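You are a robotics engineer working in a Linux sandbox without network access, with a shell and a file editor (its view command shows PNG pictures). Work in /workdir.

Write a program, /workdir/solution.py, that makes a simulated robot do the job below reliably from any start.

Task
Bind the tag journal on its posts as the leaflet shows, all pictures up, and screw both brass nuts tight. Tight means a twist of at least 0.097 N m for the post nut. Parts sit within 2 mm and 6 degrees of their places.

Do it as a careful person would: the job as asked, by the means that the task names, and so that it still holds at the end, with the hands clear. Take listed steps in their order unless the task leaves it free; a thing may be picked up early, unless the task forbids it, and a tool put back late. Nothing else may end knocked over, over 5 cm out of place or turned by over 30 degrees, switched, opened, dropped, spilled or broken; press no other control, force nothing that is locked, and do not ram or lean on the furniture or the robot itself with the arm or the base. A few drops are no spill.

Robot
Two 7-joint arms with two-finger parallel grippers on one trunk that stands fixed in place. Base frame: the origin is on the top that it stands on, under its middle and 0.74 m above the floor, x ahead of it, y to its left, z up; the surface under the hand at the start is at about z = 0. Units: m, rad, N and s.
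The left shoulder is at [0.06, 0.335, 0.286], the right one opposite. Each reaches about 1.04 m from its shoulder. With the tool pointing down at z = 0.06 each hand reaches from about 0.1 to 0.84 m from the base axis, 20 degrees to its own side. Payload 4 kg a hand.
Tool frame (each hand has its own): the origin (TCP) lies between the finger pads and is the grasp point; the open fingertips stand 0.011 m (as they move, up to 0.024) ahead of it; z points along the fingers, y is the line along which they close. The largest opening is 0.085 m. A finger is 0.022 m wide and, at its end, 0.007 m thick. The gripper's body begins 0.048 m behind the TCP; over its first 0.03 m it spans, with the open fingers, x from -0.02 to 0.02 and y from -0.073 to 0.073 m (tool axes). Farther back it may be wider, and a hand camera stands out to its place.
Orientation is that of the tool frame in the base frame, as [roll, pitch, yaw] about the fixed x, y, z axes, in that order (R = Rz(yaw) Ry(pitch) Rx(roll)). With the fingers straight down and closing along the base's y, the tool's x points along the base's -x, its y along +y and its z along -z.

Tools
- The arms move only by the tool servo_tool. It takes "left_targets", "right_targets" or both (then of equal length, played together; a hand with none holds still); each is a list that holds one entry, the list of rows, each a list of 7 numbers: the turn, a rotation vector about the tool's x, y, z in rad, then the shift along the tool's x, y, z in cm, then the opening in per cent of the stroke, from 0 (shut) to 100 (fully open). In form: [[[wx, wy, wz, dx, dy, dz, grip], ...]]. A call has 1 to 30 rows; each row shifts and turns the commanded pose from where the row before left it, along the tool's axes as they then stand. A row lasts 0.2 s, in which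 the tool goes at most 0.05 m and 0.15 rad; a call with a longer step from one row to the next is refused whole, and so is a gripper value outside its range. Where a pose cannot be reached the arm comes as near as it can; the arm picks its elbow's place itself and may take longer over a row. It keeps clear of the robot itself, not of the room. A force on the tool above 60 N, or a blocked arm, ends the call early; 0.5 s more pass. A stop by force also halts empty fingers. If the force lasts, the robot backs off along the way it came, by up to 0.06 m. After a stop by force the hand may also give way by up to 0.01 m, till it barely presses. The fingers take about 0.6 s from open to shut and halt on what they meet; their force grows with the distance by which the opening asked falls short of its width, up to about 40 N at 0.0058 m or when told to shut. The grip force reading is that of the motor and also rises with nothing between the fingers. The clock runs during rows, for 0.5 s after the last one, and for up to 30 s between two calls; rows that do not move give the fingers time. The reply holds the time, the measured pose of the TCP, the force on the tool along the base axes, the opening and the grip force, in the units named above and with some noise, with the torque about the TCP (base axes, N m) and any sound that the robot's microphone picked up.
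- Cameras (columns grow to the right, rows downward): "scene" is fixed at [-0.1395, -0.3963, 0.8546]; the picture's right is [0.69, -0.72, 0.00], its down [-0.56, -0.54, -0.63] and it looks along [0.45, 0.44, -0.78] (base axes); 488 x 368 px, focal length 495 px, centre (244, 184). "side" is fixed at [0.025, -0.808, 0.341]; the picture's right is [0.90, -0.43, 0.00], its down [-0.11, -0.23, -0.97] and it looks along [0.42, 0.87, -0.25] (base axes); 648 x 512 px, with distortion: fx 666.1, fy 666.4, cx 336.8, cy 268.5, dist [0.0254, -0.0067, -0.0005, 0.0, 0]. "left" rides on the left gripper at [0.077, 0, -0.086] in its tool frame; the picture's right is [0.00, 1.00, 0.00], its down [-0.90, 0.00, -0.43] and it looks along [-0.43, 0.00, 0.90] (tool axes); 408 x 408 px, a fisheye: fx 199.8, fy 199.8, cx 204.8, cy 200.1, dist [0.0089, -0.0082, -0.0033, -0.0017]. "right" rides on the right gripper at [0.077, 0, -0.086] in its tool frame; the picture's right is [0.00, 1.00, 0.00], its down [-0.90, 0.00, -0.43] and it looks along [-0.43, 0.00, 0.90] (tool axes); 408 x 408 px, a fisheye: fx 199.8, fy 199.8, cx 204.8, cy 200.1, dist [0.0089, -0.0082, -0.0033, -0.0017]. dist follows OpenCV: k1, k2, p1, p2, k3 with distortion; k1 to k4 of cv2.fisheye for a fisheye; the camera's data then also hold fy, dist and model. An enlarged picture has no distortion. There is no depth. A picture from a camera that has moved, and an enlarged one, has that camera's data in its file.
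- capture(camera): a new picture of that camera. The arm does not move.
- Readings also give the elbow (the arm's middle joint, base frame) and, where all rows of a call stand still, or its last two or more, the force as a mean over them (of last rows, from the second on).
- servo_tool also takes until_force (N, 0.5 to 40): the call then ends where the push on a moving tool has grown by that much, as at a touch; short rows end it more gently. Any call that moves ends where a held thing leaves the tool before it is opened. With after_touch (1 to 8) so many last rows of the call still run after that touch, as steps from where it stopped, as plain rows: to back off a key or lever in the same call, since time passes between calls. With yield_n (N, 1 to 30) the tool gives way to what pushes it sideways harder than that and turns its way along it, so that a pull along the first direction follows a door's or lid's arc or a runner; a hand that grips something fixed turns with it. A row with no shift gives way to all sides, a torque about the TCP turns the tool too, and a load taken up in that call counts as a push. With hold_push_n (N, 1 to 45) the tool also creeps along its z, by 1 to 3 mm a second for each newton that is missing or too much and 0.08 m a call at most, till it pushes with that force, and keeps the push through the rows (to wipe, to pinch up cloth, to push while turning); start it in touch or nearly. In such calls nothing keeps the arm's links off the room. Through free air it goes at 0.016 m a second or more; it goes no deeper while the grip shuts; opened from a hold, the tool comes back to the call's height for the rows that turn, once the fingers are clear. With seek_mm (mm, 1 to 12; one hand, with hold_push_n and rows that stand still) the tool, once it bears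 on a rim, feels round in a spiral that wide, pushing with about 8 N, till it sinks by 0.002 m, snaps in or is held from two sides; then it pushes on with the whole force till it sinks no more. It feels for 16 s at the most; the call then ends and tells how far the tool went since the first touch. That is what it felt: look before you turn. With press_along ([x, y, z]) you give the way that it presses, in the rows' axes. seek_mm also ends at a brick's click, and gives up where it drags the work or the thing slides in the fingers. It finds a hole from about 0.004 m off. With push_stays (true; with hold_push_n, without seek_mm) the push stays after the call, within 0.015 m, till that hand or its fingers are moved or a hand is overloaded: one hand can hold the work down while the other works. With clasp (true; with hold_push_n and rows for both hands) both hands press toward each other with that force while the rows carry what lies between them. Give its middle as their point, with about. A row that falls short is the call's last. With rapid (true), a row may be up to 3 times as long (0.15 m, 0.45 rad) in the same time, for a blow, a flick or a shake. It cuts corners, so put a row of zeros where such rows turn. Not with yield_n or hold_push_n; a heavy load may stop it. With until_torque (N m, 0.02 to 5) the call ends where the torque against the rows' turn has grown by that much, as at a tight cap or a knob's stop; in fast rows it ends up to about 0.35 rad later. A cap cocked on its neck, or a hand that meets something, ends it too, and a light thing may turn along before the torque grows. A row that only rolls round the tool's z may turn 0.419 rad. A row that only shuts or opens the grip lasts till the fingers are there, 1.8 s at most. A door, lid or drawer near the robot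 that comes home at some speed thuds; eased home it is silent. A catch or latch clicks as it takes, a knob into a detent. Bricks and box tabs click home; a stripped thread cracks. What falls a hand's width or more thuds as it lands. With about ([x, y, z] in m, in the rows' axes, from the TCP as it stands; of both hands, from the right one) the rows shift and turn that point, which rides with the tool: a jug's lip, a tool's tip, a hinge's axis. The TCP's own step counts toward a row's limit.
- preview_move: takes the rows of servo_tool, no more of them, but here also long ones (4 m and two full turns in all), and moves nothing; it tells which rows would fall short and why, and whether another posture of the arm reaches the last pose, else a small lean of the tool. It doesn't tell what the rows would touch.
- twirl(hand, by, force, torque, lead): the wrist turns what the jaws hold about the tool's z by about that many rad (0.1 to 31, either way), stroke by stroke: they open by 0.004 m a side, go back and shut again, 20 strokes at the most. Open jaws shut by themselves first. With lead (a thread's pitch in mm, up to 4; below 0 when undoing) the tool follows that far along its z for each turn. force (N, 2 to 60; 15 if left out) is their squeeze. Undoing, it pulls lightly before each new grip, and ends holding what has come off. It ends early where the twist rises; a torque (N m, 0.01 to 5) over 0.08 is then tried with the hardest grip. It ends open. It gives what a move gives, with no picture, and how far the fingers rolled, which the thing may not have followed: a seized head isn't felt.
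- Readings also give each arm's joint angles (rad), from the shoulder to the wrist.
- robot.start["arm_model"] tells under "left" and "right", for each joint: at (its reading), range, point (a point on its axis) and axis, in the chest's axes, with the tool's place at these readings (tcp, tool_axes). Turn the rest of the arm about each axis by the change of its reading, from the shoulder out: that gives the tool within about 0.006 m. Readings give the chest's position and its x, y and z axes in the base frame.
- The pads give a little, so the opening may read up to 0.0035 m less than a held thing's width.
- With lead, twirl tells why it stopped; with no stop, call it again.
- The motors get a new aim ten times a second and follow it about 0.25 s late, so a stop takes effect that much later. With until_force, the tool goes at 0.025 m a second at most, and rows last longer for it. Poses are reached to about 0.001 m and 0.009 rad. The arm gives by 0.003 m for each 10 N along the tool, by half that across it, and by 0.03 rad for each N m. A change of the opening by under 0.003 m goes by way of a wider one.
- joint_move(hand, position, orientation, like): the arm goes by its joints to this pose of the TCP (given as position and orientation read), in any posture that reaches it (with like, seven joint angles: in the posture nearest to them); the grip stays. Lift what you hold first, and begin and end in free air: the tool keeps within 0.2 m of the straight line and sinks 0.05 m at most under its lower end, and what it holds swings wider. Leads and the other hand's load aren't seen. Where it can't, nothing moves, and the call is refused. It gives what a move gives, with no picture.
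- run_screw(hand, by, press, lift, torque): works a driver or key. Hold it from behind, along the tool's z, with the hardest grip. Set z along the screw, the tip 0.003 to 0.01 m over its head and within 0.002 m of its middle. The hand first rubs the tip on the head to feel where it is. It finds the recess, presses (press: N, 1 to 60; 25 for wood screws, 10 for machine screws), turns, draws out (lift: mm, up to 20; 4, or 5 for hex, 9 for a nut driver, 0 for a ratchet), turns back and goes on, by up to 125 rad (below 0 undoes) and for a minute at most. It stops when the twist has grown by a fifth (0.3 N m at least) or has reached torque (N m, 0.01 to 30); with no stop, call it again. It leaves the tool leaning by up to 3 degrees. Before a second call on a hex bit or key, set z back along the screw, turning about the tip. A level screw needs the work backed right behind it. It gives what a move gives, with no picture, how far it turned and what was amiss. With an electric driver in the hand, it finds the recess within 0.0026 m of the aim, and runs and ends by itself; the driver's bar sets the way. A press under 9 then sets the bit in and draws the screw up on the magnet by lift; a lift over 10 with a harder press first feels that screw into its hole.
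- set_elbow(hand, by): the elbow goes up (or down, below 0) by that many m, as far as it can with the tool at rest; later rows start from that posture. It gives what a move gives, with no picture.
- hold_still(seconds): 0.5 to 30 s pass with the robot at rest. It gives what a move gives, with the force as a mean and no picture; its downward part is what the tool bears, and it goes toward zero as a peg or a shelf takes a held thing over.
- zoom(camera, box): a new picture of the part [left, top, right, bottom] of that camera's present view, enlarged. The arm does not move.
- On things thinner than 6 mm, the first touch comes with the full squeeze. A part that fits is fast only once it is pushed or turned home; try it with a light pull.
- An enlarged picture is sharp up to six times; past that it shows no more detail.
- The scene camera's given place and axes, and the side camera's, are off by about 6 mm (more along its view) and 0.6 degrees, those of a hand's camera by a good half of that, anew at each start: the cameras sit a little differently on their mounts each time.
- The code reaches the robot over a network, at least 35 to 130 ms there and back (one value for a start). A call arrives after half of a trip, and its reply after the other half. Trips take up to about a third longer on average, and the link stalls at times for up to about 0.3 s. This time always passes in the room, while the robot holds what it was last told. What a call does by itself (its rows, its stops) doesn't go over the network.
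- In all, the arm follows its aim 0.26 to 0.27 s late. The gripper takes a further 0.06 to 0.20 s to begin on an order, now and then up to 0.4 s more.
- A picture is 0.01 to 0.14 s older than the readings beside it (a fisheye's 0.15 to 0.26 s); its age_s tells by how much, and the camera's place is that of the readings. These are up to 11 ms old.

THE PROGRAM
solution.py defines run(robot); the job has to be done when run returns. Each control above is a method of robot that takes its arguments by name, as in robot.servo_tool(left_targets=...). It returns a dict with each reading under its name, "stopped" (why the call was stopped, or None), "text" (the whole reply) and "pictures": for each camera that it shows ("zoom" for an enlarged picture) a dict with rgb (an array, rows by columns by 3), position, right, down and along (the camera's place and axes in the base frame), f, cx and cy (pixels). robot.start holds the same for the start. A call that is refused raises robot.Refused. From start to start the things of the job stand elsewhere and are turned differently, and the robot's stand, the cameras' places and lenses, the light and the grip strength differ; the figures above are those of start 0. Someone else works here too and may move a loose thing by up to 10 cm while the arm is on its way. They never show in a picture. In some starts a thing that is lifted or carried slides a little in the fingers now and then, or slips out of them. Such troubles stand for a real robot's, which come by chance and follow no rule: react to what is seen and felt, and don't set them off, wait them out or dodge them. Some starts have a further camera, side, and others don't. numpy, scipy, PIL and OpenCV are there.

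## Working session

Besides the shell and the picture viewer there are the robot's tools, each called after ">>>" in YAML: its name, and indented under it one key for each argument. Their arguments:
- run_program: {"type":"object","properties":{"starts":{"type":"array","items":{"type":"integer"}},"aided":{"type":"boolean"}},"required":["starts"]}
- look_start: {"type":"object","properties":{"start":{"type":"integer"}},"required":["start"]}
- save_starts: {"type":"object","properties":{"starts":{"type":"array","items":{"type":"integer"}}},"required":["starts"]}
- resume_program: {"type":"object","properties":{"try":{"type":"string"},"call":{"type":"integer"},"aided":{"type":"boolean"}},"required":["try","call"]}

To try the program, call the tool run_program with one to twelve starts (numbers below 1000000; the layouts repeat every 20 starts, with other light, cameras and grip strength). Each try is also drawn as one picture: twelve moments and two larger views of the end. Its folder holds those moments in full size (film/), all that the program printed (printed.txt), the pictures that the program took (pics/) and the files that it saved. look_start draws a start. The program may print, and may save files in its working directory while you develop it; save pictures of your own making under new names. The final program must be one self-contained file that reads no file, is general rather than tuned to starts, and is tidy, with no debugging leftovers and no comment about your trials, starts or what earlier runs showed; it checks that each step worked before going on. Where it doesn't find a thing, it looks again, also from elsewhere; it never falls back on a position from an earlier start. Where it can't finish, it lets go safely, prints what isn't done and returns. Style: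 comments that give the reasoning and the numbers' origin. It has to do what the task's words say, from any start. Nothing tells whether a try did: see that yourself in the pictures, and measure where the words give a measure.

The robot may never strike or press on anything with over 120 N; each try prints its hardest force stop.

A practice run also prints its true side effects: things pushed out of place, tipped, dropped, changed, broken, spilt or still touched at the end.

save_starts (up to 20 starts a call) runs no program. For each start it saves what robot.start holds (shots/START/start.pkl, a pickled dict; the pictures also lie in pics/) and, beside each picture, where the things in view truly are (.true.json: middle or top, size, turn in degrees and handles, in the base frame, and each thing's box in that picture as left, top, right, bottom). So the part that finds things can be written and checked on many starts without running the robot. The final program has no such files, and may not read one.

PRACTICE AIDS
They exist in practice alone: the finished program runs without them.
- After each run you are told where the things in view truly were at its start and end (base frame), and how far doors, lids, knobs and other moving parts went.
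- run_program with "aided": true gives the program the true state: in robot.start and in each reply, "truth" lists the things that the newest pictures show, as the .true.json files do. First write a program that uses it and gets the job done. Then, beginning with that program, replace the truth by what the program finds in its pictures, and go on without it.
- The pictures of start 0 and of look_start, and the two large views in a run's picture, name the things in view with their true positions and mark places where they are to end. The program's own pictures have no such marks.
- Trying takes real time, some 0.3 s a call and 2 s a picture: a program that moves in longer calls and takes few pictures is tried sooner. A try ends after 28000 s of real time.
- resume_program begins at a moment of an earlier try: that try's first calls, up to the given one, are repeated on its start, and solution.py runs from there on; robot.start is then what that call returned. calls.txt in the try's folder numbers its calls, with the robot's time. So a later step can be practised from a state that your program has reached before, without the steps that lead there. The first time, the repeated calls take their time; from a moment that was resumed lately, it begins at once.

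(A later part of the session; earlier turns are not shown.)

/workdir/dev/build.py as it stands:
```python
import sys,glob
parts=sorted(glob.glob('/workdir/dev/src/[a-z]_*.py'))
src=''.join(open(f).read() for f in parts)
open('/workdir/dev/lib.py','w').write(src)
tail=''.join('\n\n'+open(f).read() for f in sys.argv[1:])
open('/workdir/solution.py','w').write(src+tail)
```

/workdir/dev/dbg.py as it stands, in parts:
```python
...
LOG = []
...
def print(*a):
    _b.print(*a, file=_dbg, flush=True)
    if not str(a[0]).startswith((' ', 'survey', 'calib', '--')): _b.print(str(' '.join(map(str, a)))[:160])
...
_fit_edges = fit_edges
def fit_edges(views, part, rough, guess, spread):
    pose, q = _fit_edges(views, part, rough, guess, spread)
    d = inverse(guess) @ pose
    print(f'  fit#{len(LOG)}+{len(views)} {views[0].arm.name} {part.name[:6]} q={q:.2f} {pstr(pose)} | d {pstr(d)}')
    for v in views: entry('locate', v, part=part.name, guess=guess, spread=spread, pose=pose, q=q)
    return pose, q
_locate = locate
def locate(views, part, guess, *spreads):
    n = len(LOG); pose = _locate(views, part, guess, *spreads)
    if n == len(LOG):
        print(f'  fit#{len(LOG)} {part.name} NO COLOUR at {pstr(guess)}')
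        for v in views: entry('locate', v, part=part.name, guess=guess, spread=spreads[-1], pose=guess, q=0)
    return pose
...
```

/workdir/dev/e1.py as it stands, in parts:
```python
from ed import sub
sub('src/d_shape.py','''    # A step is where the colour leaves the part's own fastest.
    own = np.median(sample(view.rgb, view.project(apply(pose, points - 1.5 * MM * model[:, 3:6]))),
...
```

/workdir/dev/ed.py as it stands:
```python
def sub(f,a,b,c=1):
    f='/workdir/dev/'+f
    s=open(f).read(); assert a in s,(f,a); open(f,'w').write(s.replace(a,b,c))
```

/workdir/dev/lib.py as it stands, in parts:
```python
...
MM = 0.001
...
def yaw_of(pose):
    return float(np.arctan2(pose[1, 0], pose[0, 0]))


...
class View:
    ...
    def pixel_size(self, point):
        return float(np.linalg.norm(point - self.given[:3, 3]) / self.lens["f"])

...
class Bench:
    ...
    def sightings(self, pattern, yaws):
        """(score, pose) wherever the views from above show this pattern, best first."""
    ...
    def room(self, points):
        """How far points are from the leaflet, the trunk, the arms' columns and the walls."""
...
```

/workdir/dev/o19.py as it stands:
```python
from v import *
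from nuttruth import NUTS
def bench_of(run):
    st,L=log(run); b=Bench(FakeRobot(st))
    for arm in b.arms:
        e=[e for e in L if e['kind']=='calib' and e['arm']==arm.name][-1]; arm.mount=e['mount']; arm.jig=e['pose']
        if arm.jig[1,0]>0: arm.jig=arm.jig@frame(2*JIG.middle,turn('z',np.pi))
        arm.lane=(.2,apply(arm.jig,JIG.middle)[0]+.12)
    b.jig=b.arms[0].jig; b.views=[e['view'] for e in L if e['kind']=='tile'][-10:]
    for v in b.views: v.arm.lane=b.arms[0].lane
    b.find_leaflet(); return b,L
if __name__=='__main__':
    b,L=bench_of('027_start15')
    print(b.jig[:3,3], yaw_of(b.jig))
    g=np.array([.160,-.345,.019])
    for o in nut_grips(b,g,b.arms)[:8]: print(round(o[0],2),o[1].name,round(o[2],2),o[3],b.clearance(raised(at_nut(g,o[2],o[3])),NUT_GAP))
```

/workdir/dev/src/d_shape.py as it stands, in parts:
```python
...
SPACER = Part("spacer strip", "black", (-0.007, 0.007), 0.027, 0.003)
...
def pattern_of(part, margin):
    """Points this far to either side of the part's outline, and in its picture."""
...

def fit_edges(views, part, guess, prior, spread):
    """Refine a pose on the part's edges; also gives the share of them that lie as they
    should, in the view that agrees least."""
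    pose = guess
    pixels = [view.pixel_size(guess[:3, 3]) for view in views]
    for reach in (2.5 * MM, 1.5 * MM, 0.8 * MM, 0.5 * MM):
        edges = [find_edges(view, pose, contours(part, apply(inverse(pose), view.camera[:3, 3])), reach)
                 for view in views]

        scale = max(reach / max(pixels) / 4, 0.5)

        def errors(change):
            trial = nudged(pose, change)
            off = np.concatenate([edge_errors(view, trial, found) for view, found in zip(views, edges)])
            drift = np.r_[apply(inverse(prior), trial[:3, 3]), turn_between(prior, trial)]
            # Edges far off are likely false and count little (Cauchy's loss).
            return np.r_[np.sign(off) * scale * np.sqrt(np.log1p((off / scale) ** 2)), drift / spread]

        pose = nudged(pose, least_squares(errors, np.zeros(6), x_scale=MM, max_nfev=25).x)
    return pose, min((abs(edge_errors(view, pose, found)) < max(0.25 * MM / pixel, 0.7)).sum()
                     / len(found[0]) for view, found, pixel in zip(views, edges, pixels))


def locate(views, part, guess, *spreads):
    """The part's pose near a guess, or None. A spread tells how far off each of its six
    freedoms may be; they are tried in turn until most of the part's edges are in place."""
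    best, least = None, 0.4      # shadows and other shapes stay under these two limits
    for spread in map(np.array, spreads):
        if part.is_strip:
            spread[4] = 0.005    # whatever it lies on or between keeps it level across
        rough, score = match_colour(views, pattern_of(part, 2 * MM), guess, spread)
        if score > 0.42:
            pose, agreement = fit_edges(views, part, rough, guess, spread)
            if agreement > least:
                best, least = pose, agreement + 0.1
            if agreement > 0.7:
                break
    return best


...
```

View /workdir/dev/v1.png

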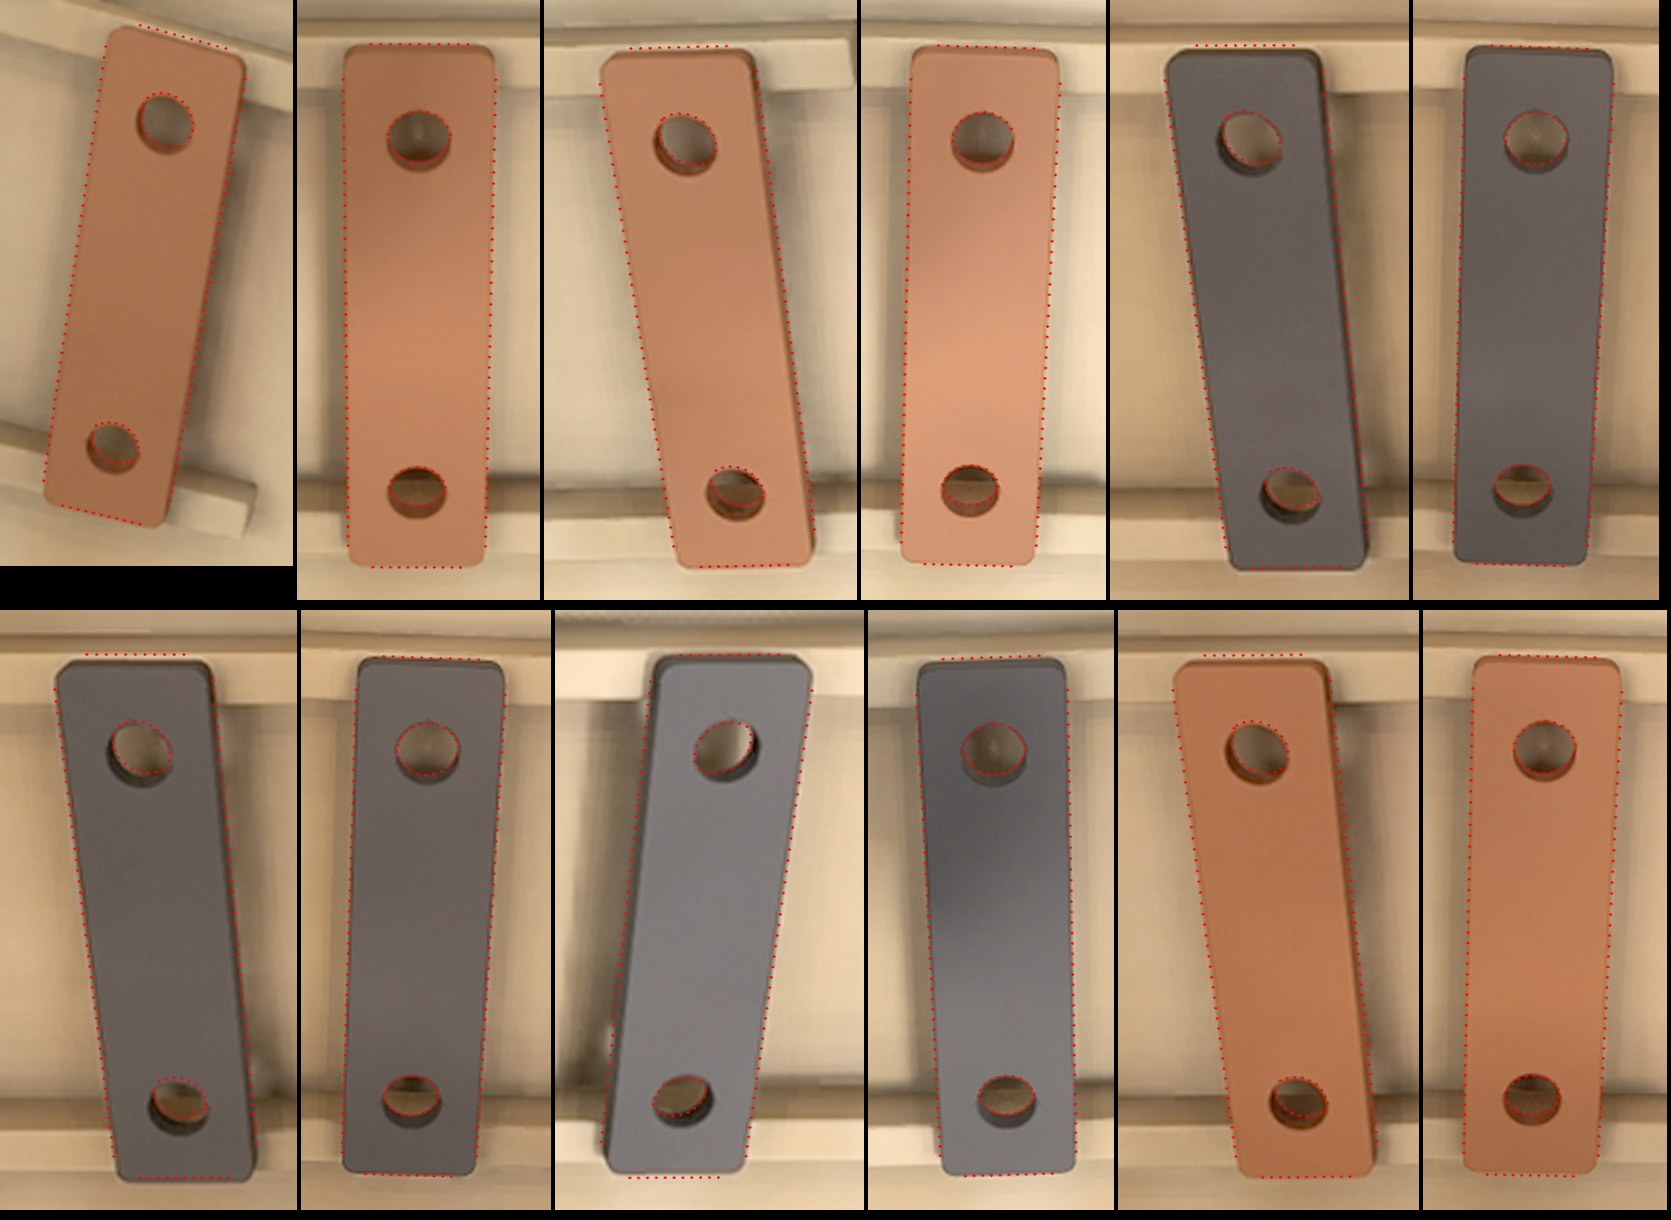

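```bash
cd /workdir/dev && cat > e2.py <<'E'
from ed import sub
sub('src/d_shape.py','''def fit_edges(views, part, guess, prior, spread):
    """Refine a pose on the part's edges; also gives the share of them that lie as they
    should, in the view that agrees least."""
    pose = guess
    pixels = [view.pixel_size(guess[:3, 3]) for view in views]
    for reach in (2.5 * MM, 1.5 * MM, 0.8 * MM, 0.5 * MM):
''','''def fit_edges(views, part, guess, prior, spread, first_reach):
    """Refine a pose on the part's edges; also gives the share of them that lie as they
    should, in the view that agrees least."""
    pose = guess
    pixels = [view.pixel_size(guess[:3, 3]) for view in views]
    tolerance = 0.25 * MM * len(views)    # the arm's readings at two places differ by as much
    for reach in np.geomspace(first_reach, tolerance + 0.25 * MM, 4):
''')
sub('src/d_shape.py','max(0.25 * MM / pixel, 0.7)','max(tolerance / pixel, 0.7)')
sub('src/d_shape.py','''            pose, agreement = fit_edges(views, part, rough, guess, spread)
''','''            # A wide search may catch on other things' edges, a narrow one miss the right ones.
            pose, agreement = max((fit_edges(views, part, rough, guess, spread, reach)
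                                   for reach in (2.5 * MM, 0.8 * MM)), key=lambda fit: fit[1])
''')
sub('dbg.py','''def fit_edges(views, part, rough, guess, spread):
    pose, q = _fit_edges(views, part, rough, guess, spread)
''','''PAIR = []
def fit_edges(views, part, rough, guess, spread, reach):
    out = _fit_edges(views, part, rough, guess, spread, reach); PAIR.append(out)
    if len(PAIR) < 2: return out
    pose, q = max(PAIR, key=lambda f: f[1]); PAIR.clear()
''')
sub('dbg.py','''guess=guess, spread=spread, pose=pose, q=q)
    return pose, q''','''guess=guess, spread=spread, pose=pose, q=q)
    return out''')
sub('dbg.py','''    n = len(LOG); pose = _locate''','''    PAIR.clear(); n = len(LOG); pose = _locate''')
E
python3 e2.py && python3 build.py dbg.py && cat > w15.py <<'E'
import sys
from o19 import *
def first_survey(run,which=0):
    b,L=bench_of(run); idx=[k for k,e in enumerate(L) if e['kind']=='tile']
    b.views=[L[k]['view'] for k in idx[10*which:10*which+10]]
    return b,L
if __name__=='__main__':
  for run in sys.argv[1:]:
    b,L=first_survey(run)
    for s,p in b.sightings(pattern_of(SPACER,3*MM),np.arange(0,np.pi,np.pi/24))[:16]: print(run,round(s,2),(p[:3,3]*1e3).round(),round(yaw_of(p)*57.3),b.room(p[None,:3,3]).round(3))
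    ims=[cv2.resize(v.lens['rgb'],(400,int(400*v.rgb.shape[0]/v.rgb.shape[1]))) for v in b.views]; H=max(m.shape[0] for m in ims)
    ims=[np.pad(m,((0,H-m.shape[0]),(0,0),(0,0))) for m in ims]
    cv2.imwrite(f'v_{run}.png',np.vstack([np.hstack(ims[1::2]),np.hstack(ims[0::2])])[...,::-1])
E
python3 w15.py 030_start0 030_start31; python3 -c "
import cv2,numpy as np
cv2.imwrite('v1.png',np.vstack([cv2.imread('v_030_start0.png'),cv2.imread('v_030_start31.png')]))"
```

```text
030_start0 0.97 [ 268. -150.   19.] 90 [0.231]
030_start0 0.94 [ 268. -196.   19.] 90 [0.203]
030_start0 0.94 [ 268. -242.   19.] 90 [0.181]
030_start0 0.76 [324.  87.  19.] 90 [0.177]
030_start0 0.69 [274.  85.  19.] 90 [0.213]
030_start0 0.67 [382. 412.  19.] 90 [0.164]
030_start0 0.53 [278. 410.  19.] 90 [0.184]
030_start0 0.53 [535. 252.  19.] 83 [0.005]
030_start0 0.47 [606. 163.  19.] 135 [-0.074]
030_start0 0.45 [428. 414.  19.] 90 [0.166]
030_start0 0.45 [ 96. 380.  19.] 60 [0.011]
030_start0 0.44 [318. 410.  19.] 90 [0.187]
030_start0 0.43 [242. 410.  19.] 90 [0.15]
030_start0 0.42 [ 79. 400.  19.] 0 [0.021]
030_start0 0.42 [603. 234.  19.] 75 [-0.012]
030_start0 0.41 [582. -72.  19.] 143 [-0.056]
030_start31 0.99 [ 221. -155.   19.] 90 [0.194]
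030_start31 0.99 [ 221. -109.   19.] 90 [0.173]
030_start31 0.99 [221. -65.  19.] 90 [0.156]
030_start31 0.98 [220. -17.  19.] 90 [0.15]
030_start31 0.54 [346. 536.  19.] 90 [0.205]
030_start31 0.53 [281. 237.  19.] 90 [0.16]
030_start31 0.49 [ 68. 384.  19.] 98 [0.002]
030_start31 0.49 [247. 237.  19.] 90 [0.164]
030_start31 0.44 [596.  67.  19.] 98 [-0.106]
030_start31 0.44 [384. 536.  19.] 90 [0.202]
030_start31 0.43 [ 55. -35.  19.] 143 [0.01]
030_start31 0.43 [560.  55.  19.] 113 [-0.076]
030_start31 0.41 [571. 341.  19.] 105 [-0.005]
030_start31 0.41 [62. -1. 19.] 165 [0.]
030_start31 0.4 [22. 27. 19.] 0 [-0.01]
030_start31 0.4 [620. 221.  19.] 120 [-0.128]
```

View /workdir/dev/v1.png

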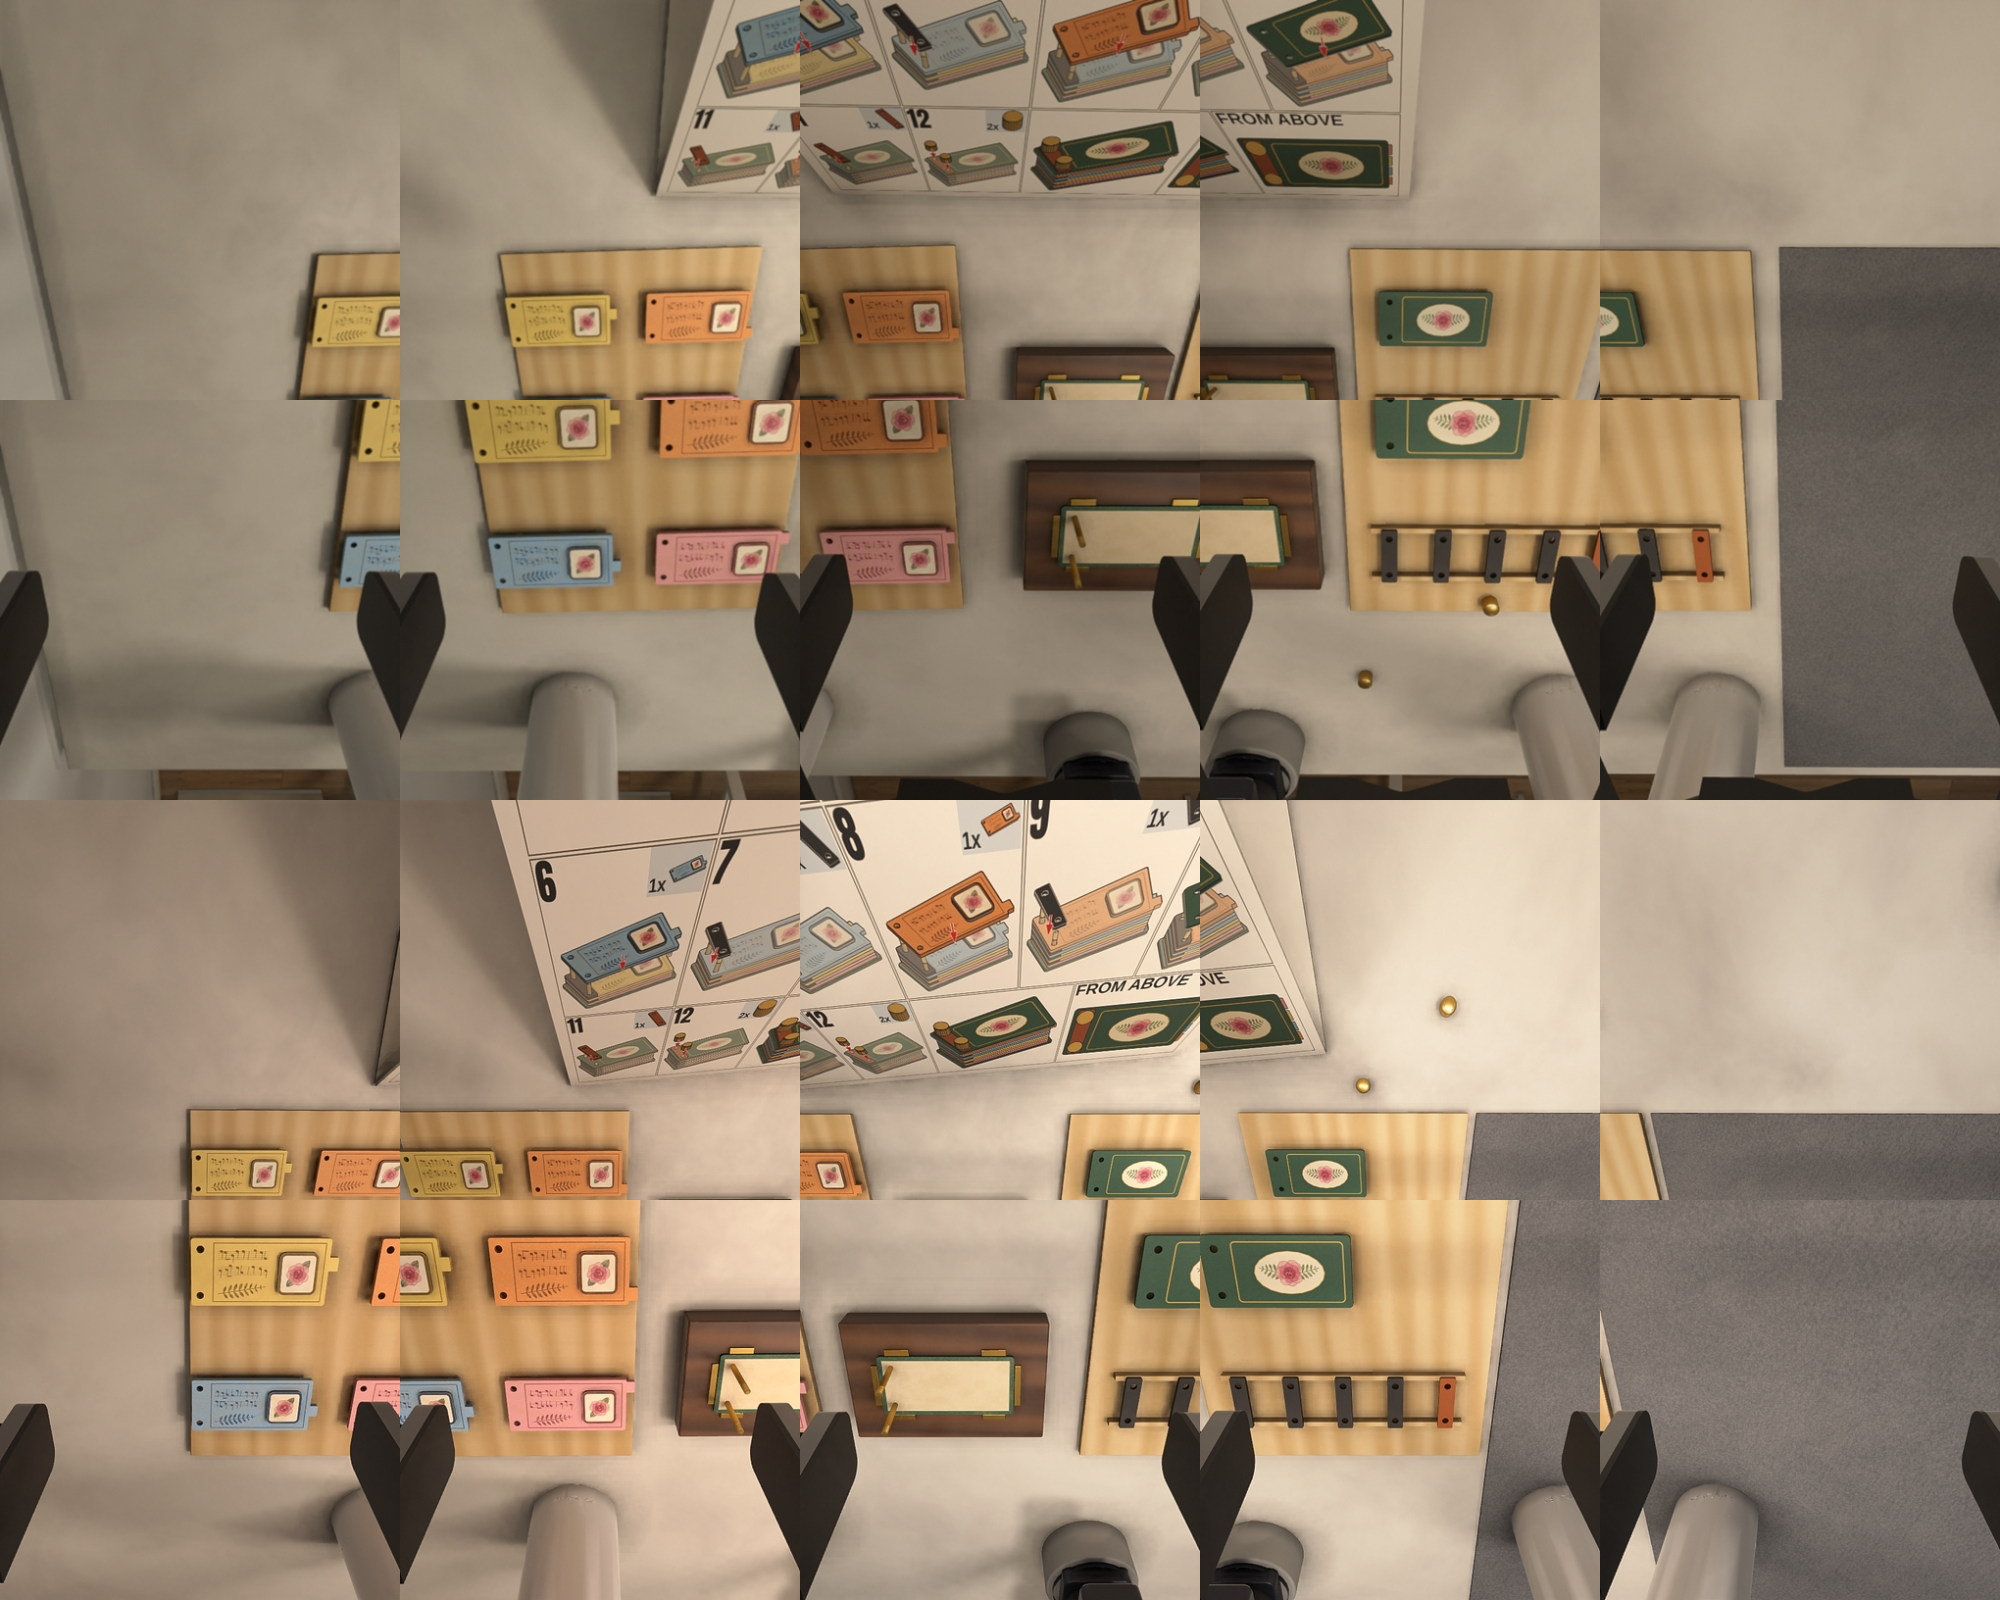

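```bash
cd /workdir/dev && sed -n 208,297p ../runs/030_start0/debug.txt | cut -c1-220
```

```text
  fit#105+1 right leathe q=0.82 [292.9, 39.7, 63.5] rpy [0.8, 0.0, -89.2] | d [0.6, -0.3, -0.2] rpy [0.8, 0.0, 0.1]
  fit#106+1 right front  q=0.94 [293.3, 40.2, 59.7] rpy [0.2, 0.0, -89.3] | d [0.1, 0.1, -1.0] rpy [0.2, 0.0, -0.0]
survey () leaflet [501.3, 37.4, -0.0] rpy [0.0, 0.0, -0.6]
  nut#117 left guess [118.4, -126.6, 19.0] -> ([104.6, -124.6, 7.3], 0, [0.0, -0.0, 1.0]) [0.85] [-0.02, 0.0]
    left [('until_force', 3)] stop=None at [103.9, -123.1, 28.1] aim-err [-0.7, 1.4, -1.2] goal [104.6, -124.6, 29.3] F [ 0.6 -0.7 -0.6] gap 0.0266
    gap asked 0.0000 got 0.0145 F [ 0.1  -0.24  0.29] at [104.2, -123.9, 28.8] aim-err [-0.4, 0.6, -1.1]
    picked t=864.0 grip force 39.4
  jig#119 score 0.81 d [-2.2, -1.6, 0.1] rpy [-0.0, -0.0, -0.7]
  heldnut#119 q=0.86 [313.6, 40.6, 86.9] d [-0.2, -0.2, -0.2]
    left [('until_force', 2)] stop=7 (left hand): TOUCH at [312.7, 40.0, 96.3] aim-err [-0.1, 0.1, 0.0] goal [312.8, 39.9, 91.8] F [ 0.8 -1.2  0.8] gap 0.0145
    left [] stop=None at [312.8, 39.8, 96.2] aim-err [-0.0, -0.1, 1.6] goal [312.8, 39.9, 94.6] F [0.3 1.3 6.5] gap 0.0145
    wiggle [1.5, 0.0, 0.0] -> [312.8, 39.8, 96.2] F [0.3 1.3 6.5]
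    left [('until_force', 2)] stop=3 (left hand): TOUCH at [312.7, 39.8, 96.3] aim-err [-0.1, -0.1, 0.0] goal [312.8, 39.9, 91.8] F [ 0.6 -0.1  1. ] gap 0.0145
    left [] stop=None at [313.2, 39.8, 96.3] aim-err [0.4, -0.1, 1.7] goal [312.8, 39.9, 94.6] F [-0.4  0.5  2.8] gap 0.0145
    wiggle [0.6, 1.6, 0.0] -> [313.2, 39.8, 96.3] F [-0.4  0.5  2.8]
    left [('until_force', 2)] stop=2 (left hand): TOUCH at [313.2, 39.8, 96.3] aim-err [0.4, -0.1, 0.0] goal [312.8, 39.9, 91.8] F [-0.1 -0.6  1.3] gap 0.0145
    left [] stop=None at [312.9, 39.9, 96.2] aim-err [0.1, 0.0, 1.6] goal [312.8, 39.9, 94.6] F [0.  0.4 5.1] gap 0.0145
    wiggle [-1.5, 1.4, 0.0] -> [312.9, 39.9, 96.2] F [0.  0.4 5.1]
    left [('until_force', 2)] stop=2 (left hand): TOUCH at [312.7, 40.1, 96.3] aim-err [-0.1, 0.2, 0.0] goal [312.8, 39.9, 91.8] F [ 0.7 -0.1  1.4] gap 0.0145
    left [] stop=None at [313.6, 39.9, 96.4] aim-err [0.8, 0.0, 1.8] goal [312.8, 39.9, 94.6] F [0.3 2.7 4.5] gap 0.0145
    wiggle [-2.0, -1.0, 0.0] -> [313.6, 39.9, 96.4] F [0.3 2.7 4.5]
    left [('until_force', 2)] stop=1 (left hand): TOUCH at [313.5, 39.7, 96.5] aim-err [0.7, -0.2, 0.0] goal [312.8, 39.9, 91.8] F [ 0.4 -0.5  0.3] gap 0.0145
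    left [] stop=None at [313.4, 40.0, 96.4] aim-err [0.6, 0.1, 1.6] goal [312.8, 39.9, 94.8] F [0.1 0.1 3.5] gap 0.0145
    wiggle [0.2, -2.5, 0.0] -> [313.4, 40.0, 96.4] F [0.1 0.1 3.5]
    left [('until_force', 2)] stop=1 (left hand): TOUCH at [313.3, 40.2, 96.5] aim-err [0.5, 0.3, 0.0] goal [312.8, 39.9, 91.8] F [-0.1  0.3  0.4] gap 0.0145
    left [('hold_push_n', 3)] stop=None at [313.1, 39.7, 96.2] aim-err [-1.1, -1.1, -0.3] goal [314.2, 40.7, 96.5] F [-1.3 -3.1  2.6] gap 0.0145
    gap asked 0.0245 got 0.0247 F [-0.09 -0.12  0.3 ] at [313.8, 40.3, 95.1] aim-err [0.7, 0.6, -1.1]
    left [] stop=None at [314.6, 40.4, 116.5] aim-err [1.5, 0.7, -1.5] goal [313.1, 39.7, 118.0] F [ 0.09  0.05 -0.03] gap 0.0247
  postnut#120 q=0.74 [313.4, 39.9, 71.7] d [0.1, 0.9, -1.5]
    left [('until_force', 3)] stop=None at [313.5, 41.0, 93.7] aim-err [0.1, 1.1, -0.6] goal [313.4, 39.9, 94.3] F [ 0.  -0.1 -0.2] gap 0.0266
    twirl 31 0.11 -> False [313.8, 40.9, 91.9] |fingers rolled: 16.232|strokes: 6
    twirl 20 0.11 -> False [314.5, 41.1, 89.4] |fingers rolled: 15.708|strokes: 6
  postnut#122 q=0.75 [313.9, 41.3, 68.3] d [-0.1, 2.3, -2.7]
  fit#124+1 left front  q=0.95 [295.7, 41.3, 59.3] rpy [0.0, 0.0, -89.7] | d [-1.2, 1.1, -0.1] rpy [0.0, 0.0, -0.1]
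Trouble (screw on the first nut): a nut did not come down tight on the stack
    left [] stop=None at [365.9, 569.9, 252.9] aim-err [1.5, -0.1, 2.9] goal [364.4, 570.0, 250.0] F [ 0.07  0.29 -0.04] gap 0.0852
survey (1,) leaflet [501.3, 37.4, -0.0] rpy [0.0, 0.0, -0.6]
  postnut#135 q=0.72 [312.8, 41.4, 69.2] d [-0.2, 0.8, -3.4]
  postnut#137 q=0.67 [312.5, 41.1, 68.3] d [-0.4, 0.5, -3.9]
    right [('until_force', 3)] stop=None at [313.2, 41.2, 90.2] aim-err [0.7, 0.1, -0.7] goal [312.5, 41.1, 90.9] F [ 0.5  0.1 -0.7] gap 0.0264
    twirl 31 0.11 -> True [312.0, 41.6, 90.1] |fingers rolled: 2.129|strokes: 3|stopped: the twist at the wrist rose to the torque asked for
    twirl 1.0 0.135 -> True [312.8, 40.8, 89.9] |fingers rolled: 0.035|strokes: 2|stopped: the twist at the wrist rose to the torque asked for
  postnut#139 q=0.75 [312.0, 40.8, 68.3] d [-0.5, 0.5, -4.1]
  fit#141+1 right front  q=0.91 [294.0, 41.0, 60.1] rpy [0.0, 0.0, -89.1] | d [0.3, -0.3, -0.5] rpy [0.0, 0.0, 0.3]
Trouble (screw on the second nut): no loose nut was found
    right [] stop=None at [382.0, -480.6, 340.0] aim-err [2.0, -0.6, -0.0] goal [380.0, -480.0, 340.0] F [ 0.14 -0.04  0.13] gap 0.085
    left [] stop=None at [364.0, 351.8, 249.0] aim-err [-0.4, 1.8, -1.0] goal [364.4, 350.0, 250.0] F [ 0.02 -0.11 -0.12] gap 0.0852
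survey (1,) leaflet [501.3, 37.4, -0.0] rpy [0.0, 0.0, -0.6]
  postnut#152 q=0.25 [272.0, 43.6, 63.3] d [-1.5, -0.4, -2.5]
  fit#154+1 right front  q=0.78 [294.5, 41.3, 60.6] rpy [0.0, 0.0, -89.6] | d [-0.3, 0.4, -0.0] rpy [0.0, 0.0, -0.5]
Trouble (screw on the second nut): no loose nut was found
    right [] stop=None at [365.4, -207.8, 249.6] aim-err [1.0, 2.2, -0.4] goal [364.4, -210.0, 250.0] F [0.15 0.11 0.16] gap 0.085
survey (2,) leaflet [501.3, 37.4, -0.0] rpy [0.0, 0.0, -0.6]
    right [] stop=None at [296.6, 21.2, 118.8] aim-err [2.0, -0.1, 0.8] goal [294.6, 21.3, 118.0] F [-0.13  0.22  0.17] gap 0.085
  postnut#165 q=0.33 [273.3, 44.8, 64.8] d [-0.3, 0.6, -1.5]
  fit#167+1 right front  q=0.92 [294.5, 41.3, 60.6] rpy [0.0, 0.0, -89.5] | d [-0.0, 0.1, -0.0] rpy [0.0, 0.0, 0.1]
  nut#168 left guess [215.3, -244.4, 19.0] -> ([211.0, -243.8, 13.2], 0, [0.0, -0.0, 1.0]) [0.96] [0.01, 0.02]
    left [('until_force', 3)] stop=None at [210.8, -243.5, 35.0] aim-err [-0.2, 0.3, -0.2] goal [211.0, -243.8, 35.2] F [-0.2 -0.1 -0.2] gap 0.0268
    gap asked 0.0000 got 0.0143 F [-0.22 -0.14 -0.09] at [210.6, -243.4, 35.9] aim-err [-0.4, 0.4, 0.1]
    picked t=1323.5 grip force 40.1
  jig#170 score 0.87 d [-3.0, -2.3, 0.0] rpy [-0.0, -0.0, 0.1]
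  heldnut#170 q=0.86 [278.3, 40.7, 88.8] d [0.1, 0.3, 0.1]
    left [('until_force', 2)] stop=7 (left hand): TOUCH at [278.2, 39.9, 96.6] aim-err [0.9, -0.5, 0.0] goal [277.3, 40.4, 92.7] F [-0.1 -0.5  0.6] gap 0.0143
    wiggle [1.5, 0.0, 0.0] -> [277.5, 39.9, 95.4] F [-1.3 -0.2  0.2]
    left [('until_force', 2)] stop=3 (left hand): TOUCH at [277.3, 39.9, 95.2] aim-err [0.0, -0.5, 0.0] goal [277.3, 40.4, 92.7] F [-0.1 -0.2  0. ] gap 0.0143
    left [('hold_push_n', 3)] stop=None at [277.7, 40.7, 94.3] aim-err [-0.3, 0.2, -0.9] goal [278.0, 40.5, 95.2] F [-0.6  1.6  0.5] gap 0.0143
    gap asked 0.0243 got 0.0244 F [-0.12  0.43  0.01] at [277.8, 39.8, 94.1] aim-err [0.1, -0.9, -0.2]
  postnut#171 q=0.68 [277.7, 40.5, 72.1] d [-0.4, 0.4, -0.9]
    left [('until_force', 3)] stop=None at [277.0, 40.3, 94.2] aim-err [-0.7, -0.2, -0.5] goal [277.7, 40.5, 94.7] F [-0.2  0.5 -0.7] gap 0.0266
    twirl 31 0.11 -> False [277.8, 41.0, 93.7] |fingers rolled: 16.406|strokes: 6
    twirl 20 0.11 -> False [278.6, 41.5, 94.0] |fingers rolled: 15.708|strokes: 6
  postnut#173 q=0.53 [278.4, 41.3, 68.8] d [-0.7, 0.8, -1.5]
  fit#175+1 left front  q=0.90 [297.1, 41.5, 59.5] rpy [0.0, 0.0, -91.6] | d [-0.3, 1.2, 0.0] rpy [0.0, 0.0, -1.7]
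Trouble (screw on the second nut): a nut did not come down tight on the stack
    left [] stop=None at [378.0, 480.4, 339.2] aim-err [-2.0, 0.4, -0.8] goal [380.0, 480.0, 340.0] F [ 0.   -0.17 -0.09] gap 0.0851
survey (3,) leaflet [501.3, 37.4, -0.0] rpy [0.0, 0.0, -0.6]
  postnut#186 q=0.77 [277.3, 42.0, 69.6] d [-0.4, 0.2, -2.4]
  postnut#188 q=0.77 [277.1, 41.8, 68.7] d [-0.7, 0.1, -2.9]
    right [('until_force', 3)] stop=None at [276.8, 42.4, 91.5] aim-err [-0.3, 0.6, 0.2] goal [277.1, 41.8, 91.3] F [-0.6 -0.5  0.1] gap 0.0269
    twirl 31 0.11 -> True [277.4, 41.2, 91.3] |fingers rolled: 2.234|strokes: 3|stopped: the twist at the wrist rose to the torque asked for
    twirl 1.0 0.135 -> True [278.1, 41.3, 91.4] |fingers rolled: 0.035|strokes: 2|stopped: the twist at the wrist rose to the torque asked for
  postnut#190 q=0.68 [276.6, 41.3, 68.1] d [-0.8, -0.3, -3.2]
  fit#192+1 right front  q=0.74 [296.1, 42.1, 60.7] rpy [-0.0, -0.0, -90.9] | d [-0.4, 0.3, 0.1] rpy [-0.0, -0.0, 0.3]
  postnut#193 q=0.65 [314.1, 41.2, 68.9] d [-0.3, 0.7, -3.6]
    right [('until_force', 3)] stop=None at [314.1, 40.6, 91.1] aim-err [-0.0, -0.6, -0.4] goal [314.1, 41.2, 91.5] F [ 0.6 -0.4  0. ] gap 0.0272
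    twirl 31 0.11 -> True [313.9, 40.6, 91.1] |fingers rolled: 0.035|strokes: 2|stopped: the twist at the wrist rose to the torque asked for
    twirl 1.0 0.135 -> True [314.1, 40.8, 90.8] |fingers rolled: 0.035|strokes: 2|stopped: the twist at the wrist rose to the torque asked for
  postnut#195 q=0.70 [313.8, 41.3, 69.0] d [-0.3, 0.6, -3.6]
  fit#197+1 right front  q=0.92 [295.6, 41.3, 60.1] rpy [0.0, 0.0, -90.3] | d [0.8, -0.4, -0.5] rpy [0.0, 0.0, 0.7]
The journal is bound and both nuts are tight.
```

```bash
cd /workdir/dev && sed -n 484,583p ../runs/030_start28/debug.txt | grep -v -E "^    (left|right) \[\]|gap asked" | cut -c1-200
```

```text
survey () leaflet [494.4, 50.2, -0.0] rpy [-0.0, 0.0, 1.4]
  nut#214 right guess [325.4, -467.3, 19.0] -> ([319.2, -469.3, 9.9], 0, [0.0, 0.0, 1.0]) [0.92] [-0.0, -0.05]
    right [('until_force', 3)] stop=None at [319.6, -468.3, 32.6] aim-err [0.4, 1.0, 0.7] goal [319.2, -469.3, 31.9] F [ 0.  -0.1 -0.4] gap 0.0272
    picked t=1681.5 grip force 32.2
  jig#216 score 0.79 d [0.4, -1.3, 0.0] rpy [-0.0, -0.0, -1.1]
  heldnut#216 q=0.93 [309.9, 39.9, 86.9] d [0.6, -0.4, 0.2]
    right [('until_force', 2)] stop=5 (right hand): TOUCH at [309.2, 40.0, 97.4] aim-err [-0.0, 0.1, 0.0] goal [309.3, 39.9, 93.0] F [ 0.4 -1.  -0.7] gap 0.0147
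    wiggle [1.5, 0.0, 0.0] -> [308.9, 40.2, 97.3] F [ 0.7 -1.1  3. ]
    right [('until_force', 2)] stop=2 (right hand): TOUCH at [308.9, 40.1, 97.3] aim-err [-0.3, 0.2, 0.0] goal [309.3, 39.9, 93.0] F [ 1.  -0.4  0.9] gap 0.0147
    wiggle [0.6, 1.6, 0.0] -> [308.9, 39.9, 97.2] F [-1.6 -2.5  7.2]
    right [('until_force', 2)] stop=3 (right hand): TOUCH at [308.8, 39.5, 97.0] aim-err [-0.4, -0.4, 0.0] goal [309.3, 39.9, 93.0] F [-1.  -0.4  0.7] gap 0.0147
    wiggle [-1.5, 1.4, 0.0] -> [309.6, 39.6, 97.1] F [-1.5 -1.4  4.8]
    right [('until_force', 2)] stop=2 (right hand): TOUCH at [309.6, 39.5, 97.2] aim-err [0.4, -0.4, 0.0] goal [309.3, 39.9, 93.0] F [-0.4 -0.5  0.3] gap 0.0147
    wiggle [-2.0, -1.0, 0.0] -> [308.7, 39.6, 97.0] F [ 1.1 -2.8  2.5]
    right [('until_force', 2)] stop=3 (right hand): TOUCH at [308.5, 39.5, 97.0] aim-err [-0.7, -0.4, 0.0] goal [309.3, 39.9, 93.0] F [ 0.8 -0.7  0.4] gap 0.0147
    wiggle [0.2, -2.5, 0.0] -> [309.4, 39.7, 97.2] F [ 1.1 -1.2  3.1]
    right [('until_force', 2)] stop=3 (right hand): TOUCH at [309.5, 39.6, 97.2] aim-err [0.3, -0.3, 0.0] goal [309.3, 39.9, 93.0] F [0.5 0.1 0.9] gap 0.0147
    right [('hold_push_n', 3)] stop=None at [311.3, 39.0, 96.6] aim-err [1.0, 0.5, -0.6] goal [310.3, 38.5, 97.2] F [-1.3 -3.6  3.7] gap 0.0147
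  postnut#217 q=0.75 [310.2, 39.3, 72.1] d [0.6, 1.6, -2.0]
    right [('until_force', 3)] stop=None at [309.7, 39.3, 94.7] aim-err [-0.5, 0.0, 0.0] goal [310.2, 39.3, 94.7] F [ 0.2  0.3 -0.6] gap 0.0272
    twirl 31 0.11 -> False [310.2, 38.3, 92.8] |fingers rolled: 16.406|strokes: 6
    twirl 20 0.11 -> False [310.4, 37.7, 91.6] |fingers rolled: 15.708|strokes: 6
  postnut#219 q=0.85 [310.0, 38.3, 68.8] d [-0.2, 1.0, -3.9]
  fit#221+1 right front  q=0.89 [290.9, 37.2, 59.0] rpy [0.0, 0.0, -89.5] | d [1.8, -0.3, -0.8] rpy [0.0, 0.0, -0.8]
Trouble (screw on the first nut): a nut did not come down tight on the stack
survey (1,) leaflet [494.4, 50.2, -0.0] rpy [-0.0, 0.0, 1.4]
  postnut#232 q=0.83 [310.2, 38.4, 69.2] d [0.2, 1.3, -2.9]
  postnut#234 q=0.82 [309.9, 38.0, 68.1] d [0.1, 1.2, -3.5]
    right [('until_force', 3)] stop=None at [310.0, 37.1, 91.0] aim-err [0.2, -0.9, 0.3] goal [309.9, 38.0, 90.7] F [-0.1 -0.2  0.8] gap 0.0265
    twirl 31 0.11 -> True [310.6, 37.9, 90.7] |fingers rolled: 2.147|strokes: 4|stopped: the twist at the wrist rose to the torque asked for
    twirl 1.0 0.135 -> True [310.5, 37.8, 90.7] |fingers rolled: 0.035|strokes: 2|stopped: the twist at the wrist rose to the torque asked for
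  postnut#236 q=0.81 [310.3, 38.3, 68.3] d [0.1, 1.1, -3.2]
  fit#238+1 right front  q=0.89 [291.7, 38.2, 59.8] rpy [0.0, 0.0, -89.2] | d [-1.0, 0.8, -0.1] rpy [0.0, 0.0, 0.3]
Trouble (screw on the second nut): no loose nut was found
survey (1,) leaflet [494.4, 50.2, -0.0] rpy [-0.0, 0.0, 1.4]
  postnut#249 q=0.34 [269.5, 40.2, 62.5] d [-1.4, -1.0, -4.2]
  fit#251+1 right front  q=0.96 [291.3, 37.6, 59.5] rpy [0.0, 0.0, -89.3] | d [0.6, -0.4, -0.3] rpy [0.0, 0.0, -0.1]
Trouble (screw on the second nut): no loose nut was found
survey (2,) leaflet [494.4, 50.2, -0.0] rpy [-0.0, 0.0, 1.4]
  postnut#262 q=0.39 [269.7, 41.3, 62.5] d [-1.3, -0.0, -4.3]
  fit#264+1 right front  q=0.96 [291.5, 37.7, 59.3] rpy [0.0, 0.0, -89.3] | d [-0.1, 0.2, -0.5] rpy [0.0, 0.0, -0.0]
  nut#265 right guess [489.0, -386.5, 19.0] -> ([490.5, -392.2, 6.6], 2, [0.0, 0.0, 1.0]) [0.88] [0.53, 1.6]
  work place right (0, np.float64(0.0), -0.62, 0.62) (array([ 0.5   , -0.5   ,  0.0074]), np.float64(-1.0471975511965983)) 1.4
    right [('until_force', 3)] stop=None at [491.6, -392.0, 28.6] aim-err [1.1, 0.2, -0.1] goal [490.5, -392.2, 28.7] F [-0.2  0.2 -0.6] gap 0.0267
    picked t=2142.8 grip force 31.0
    right [('until_force', 3)] stop=15 (right hand): TOUCH at [500.1, -499.5, 28.9] aim-err [0.1, 0.5, 0.0] goal [500.0, -500.0, 18.0] F [ 1.1 -0.2 -0.2] gap 0.015
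    right [('until_force', 2)] stop=12 (right hand): TOUCH at [494.1, -487.5, 26.9] aim-err [0.4, 0.6, -0.0] goal [493.7, -488.2, 21.6] F [ 0.8 -0.2  0.7] gap 0.0147
    right [('until_force', 2)] stop=9 (right hand): TOUCH at [497.0, -490.1, 32.8] aim-err [1.0, 0.5, -0.0] goal [496.0, -490.6, 21.6] F [0.4 0.4 0.6] gap 0.0142
  nut#267 right guess [505.0, -503.9, 6.5] -> ([504.0, -497.2, 6.3], 0, [0.0, 0.0, 1.0]) [0.94] [-0.06, -0.14]
    right [('until_force', 3)] stop=None at [503.9, -497.4, 27.4] aim-err [-0.0, -0.2, -0.9] goal [504.0, -497.2, 28.3] F [0.7 0.6 0.3] gap 0.027
    picked t=2221.7 grip force 31.9
  jig#269 score 0.86 d [-1.0, -1.2, 0.0] rpy [0.0, -0.0, -0.6]
  heldnut#269 q=0.80 [272.6, 37.1, 87.9] d [-0.0, -0.0, 0.2]
    right [('until_force', 2)] stop=7 (right hand): TOUCH at [272.7, 37.3, 95.9] aim-err [-0.3, 0.0, 0.0] goal [273.0, 37.3, 92.8] F [0.  2.4 0.6] gap 0.0143
    right [('hold_push_n', 3)] stop=None at [273.1, 37.1, 95.4] aim-err [0.7, -0.5, -0.5] goal [272.5, 37.6, 95.9] F [ 0.3 -0.3  2.5] gap 0.0143
  postnut#270 q=0.69 [273.3, 37.3, 72.8] d [0.2, 1.1, -0.8]
    right [('until_force', 3)] stop=None at [272.7, 36.5, 95.5] aim-err [-0.6, -0.8, 0.1] goal [273.3, 37.3, 95.4] F [ 1.   0.3 -0.2] gap 0.0269
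    twirl 31 0.11 -> False [271.7, 37.3, 93.7] |fingers rolled: 16.232|strokes: 6
    twirl 20 0.11 -> False [272.7, 37.3, 92.2] |fingers rolled: 15.708|strokes: 6
  postnut#272 q=0.82 [272.8, 37.0, 68.2] d [-0.6, 0.5, -3.6]
  fit#274+1 right front  q=0.82 [291.0, 37.5, 59.7] rpy [0.0, 0.0, -89.8] | d [0.2, -0.5, -0.1] rpy [0.0, 0.0, -0.5]
Trouble (screw on the second nut): a nut did not come down tight on the stack
survey (3,) leaflet [494.4, 50.2, -0.0] rpy [-0.0, 0.0, 1.4]
  postnut#285 q=0.84 [272.8, 37.3, 68.4] d [-0.3, 0.7, -3.4]
  postnut#287 q=0.79 [273.0, 37.3, 68.8] d [-0.3, 0.8, -3.3]
    right [('until_force', 3)] stop=None at [273.2, 37.6, 90.9] aim-err [0.3, 0.3, -0.5] goal [273.0, 37.3, 91.4] F [-0.2  0.8  1. ] gap 0.0267
    twirl 31 0.11 -> True [273.0, 37.6, 90.9] |fingers rolled: 2.234|strokes: 3|stopped: the twist at the wrist rose to the torque asked for
    twirl 1.0 0.135 -> True [272.8, 37.5, 90.8] |fingers rolled: 0.035|strokes: 2|stopped: the twist at the wrist rose to the torque asked for
  postnut#289 q=0.80 [272.5, 37.6, 68.1] d [-0.4, 0.6, -3.5]
  fit#291+1 right front  q=0.87 [291.0, 38.3, 59.6] rpy [0.0, 0.0, -89.3] | d [-0.8, 0.0, -0.2] rpy [0.0, 0.0, 0.5]
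  postnut#292 q=0.80 [309.5, 38.6, 68.0] d [-0.2, 0.9, -3.7]
    right [('until_force', 3)] stop=None at [309.5, 38.1, 90.3] aim-err [0.1, -0.5, -0.3] goal [309.5, 38.6, 90.6] F [ 0.5 -0.1 -0.2] gap 0.0264
    twirl 31 0.11 -> True [309.7, 38.3, 90.1] |fingers rolled: 0.035|strokes: 2|stopped: the twist at the wrist rose to the torque asked for
    twirl 1.0 0.135 -> True [309.7, 38.0, 90.0] |fingers rolled: 0.035|strokes: 2|stopped: the twist at the wrist rose to the torque asked for
  postnut#294 q=0.73 [309.1, 37.7, 67.5] d [-0.3, 0.7, -4.3]
  fit#296+1 right front  q=0.81 [290.6, 37.7, 59.9] rpy [-0.0, -0.0, -89.1] | d [0.7, -0.4, 0.1] rpy [-0.0, -0.0, 0.2]
The journal is bound and both nuts are tight.
```

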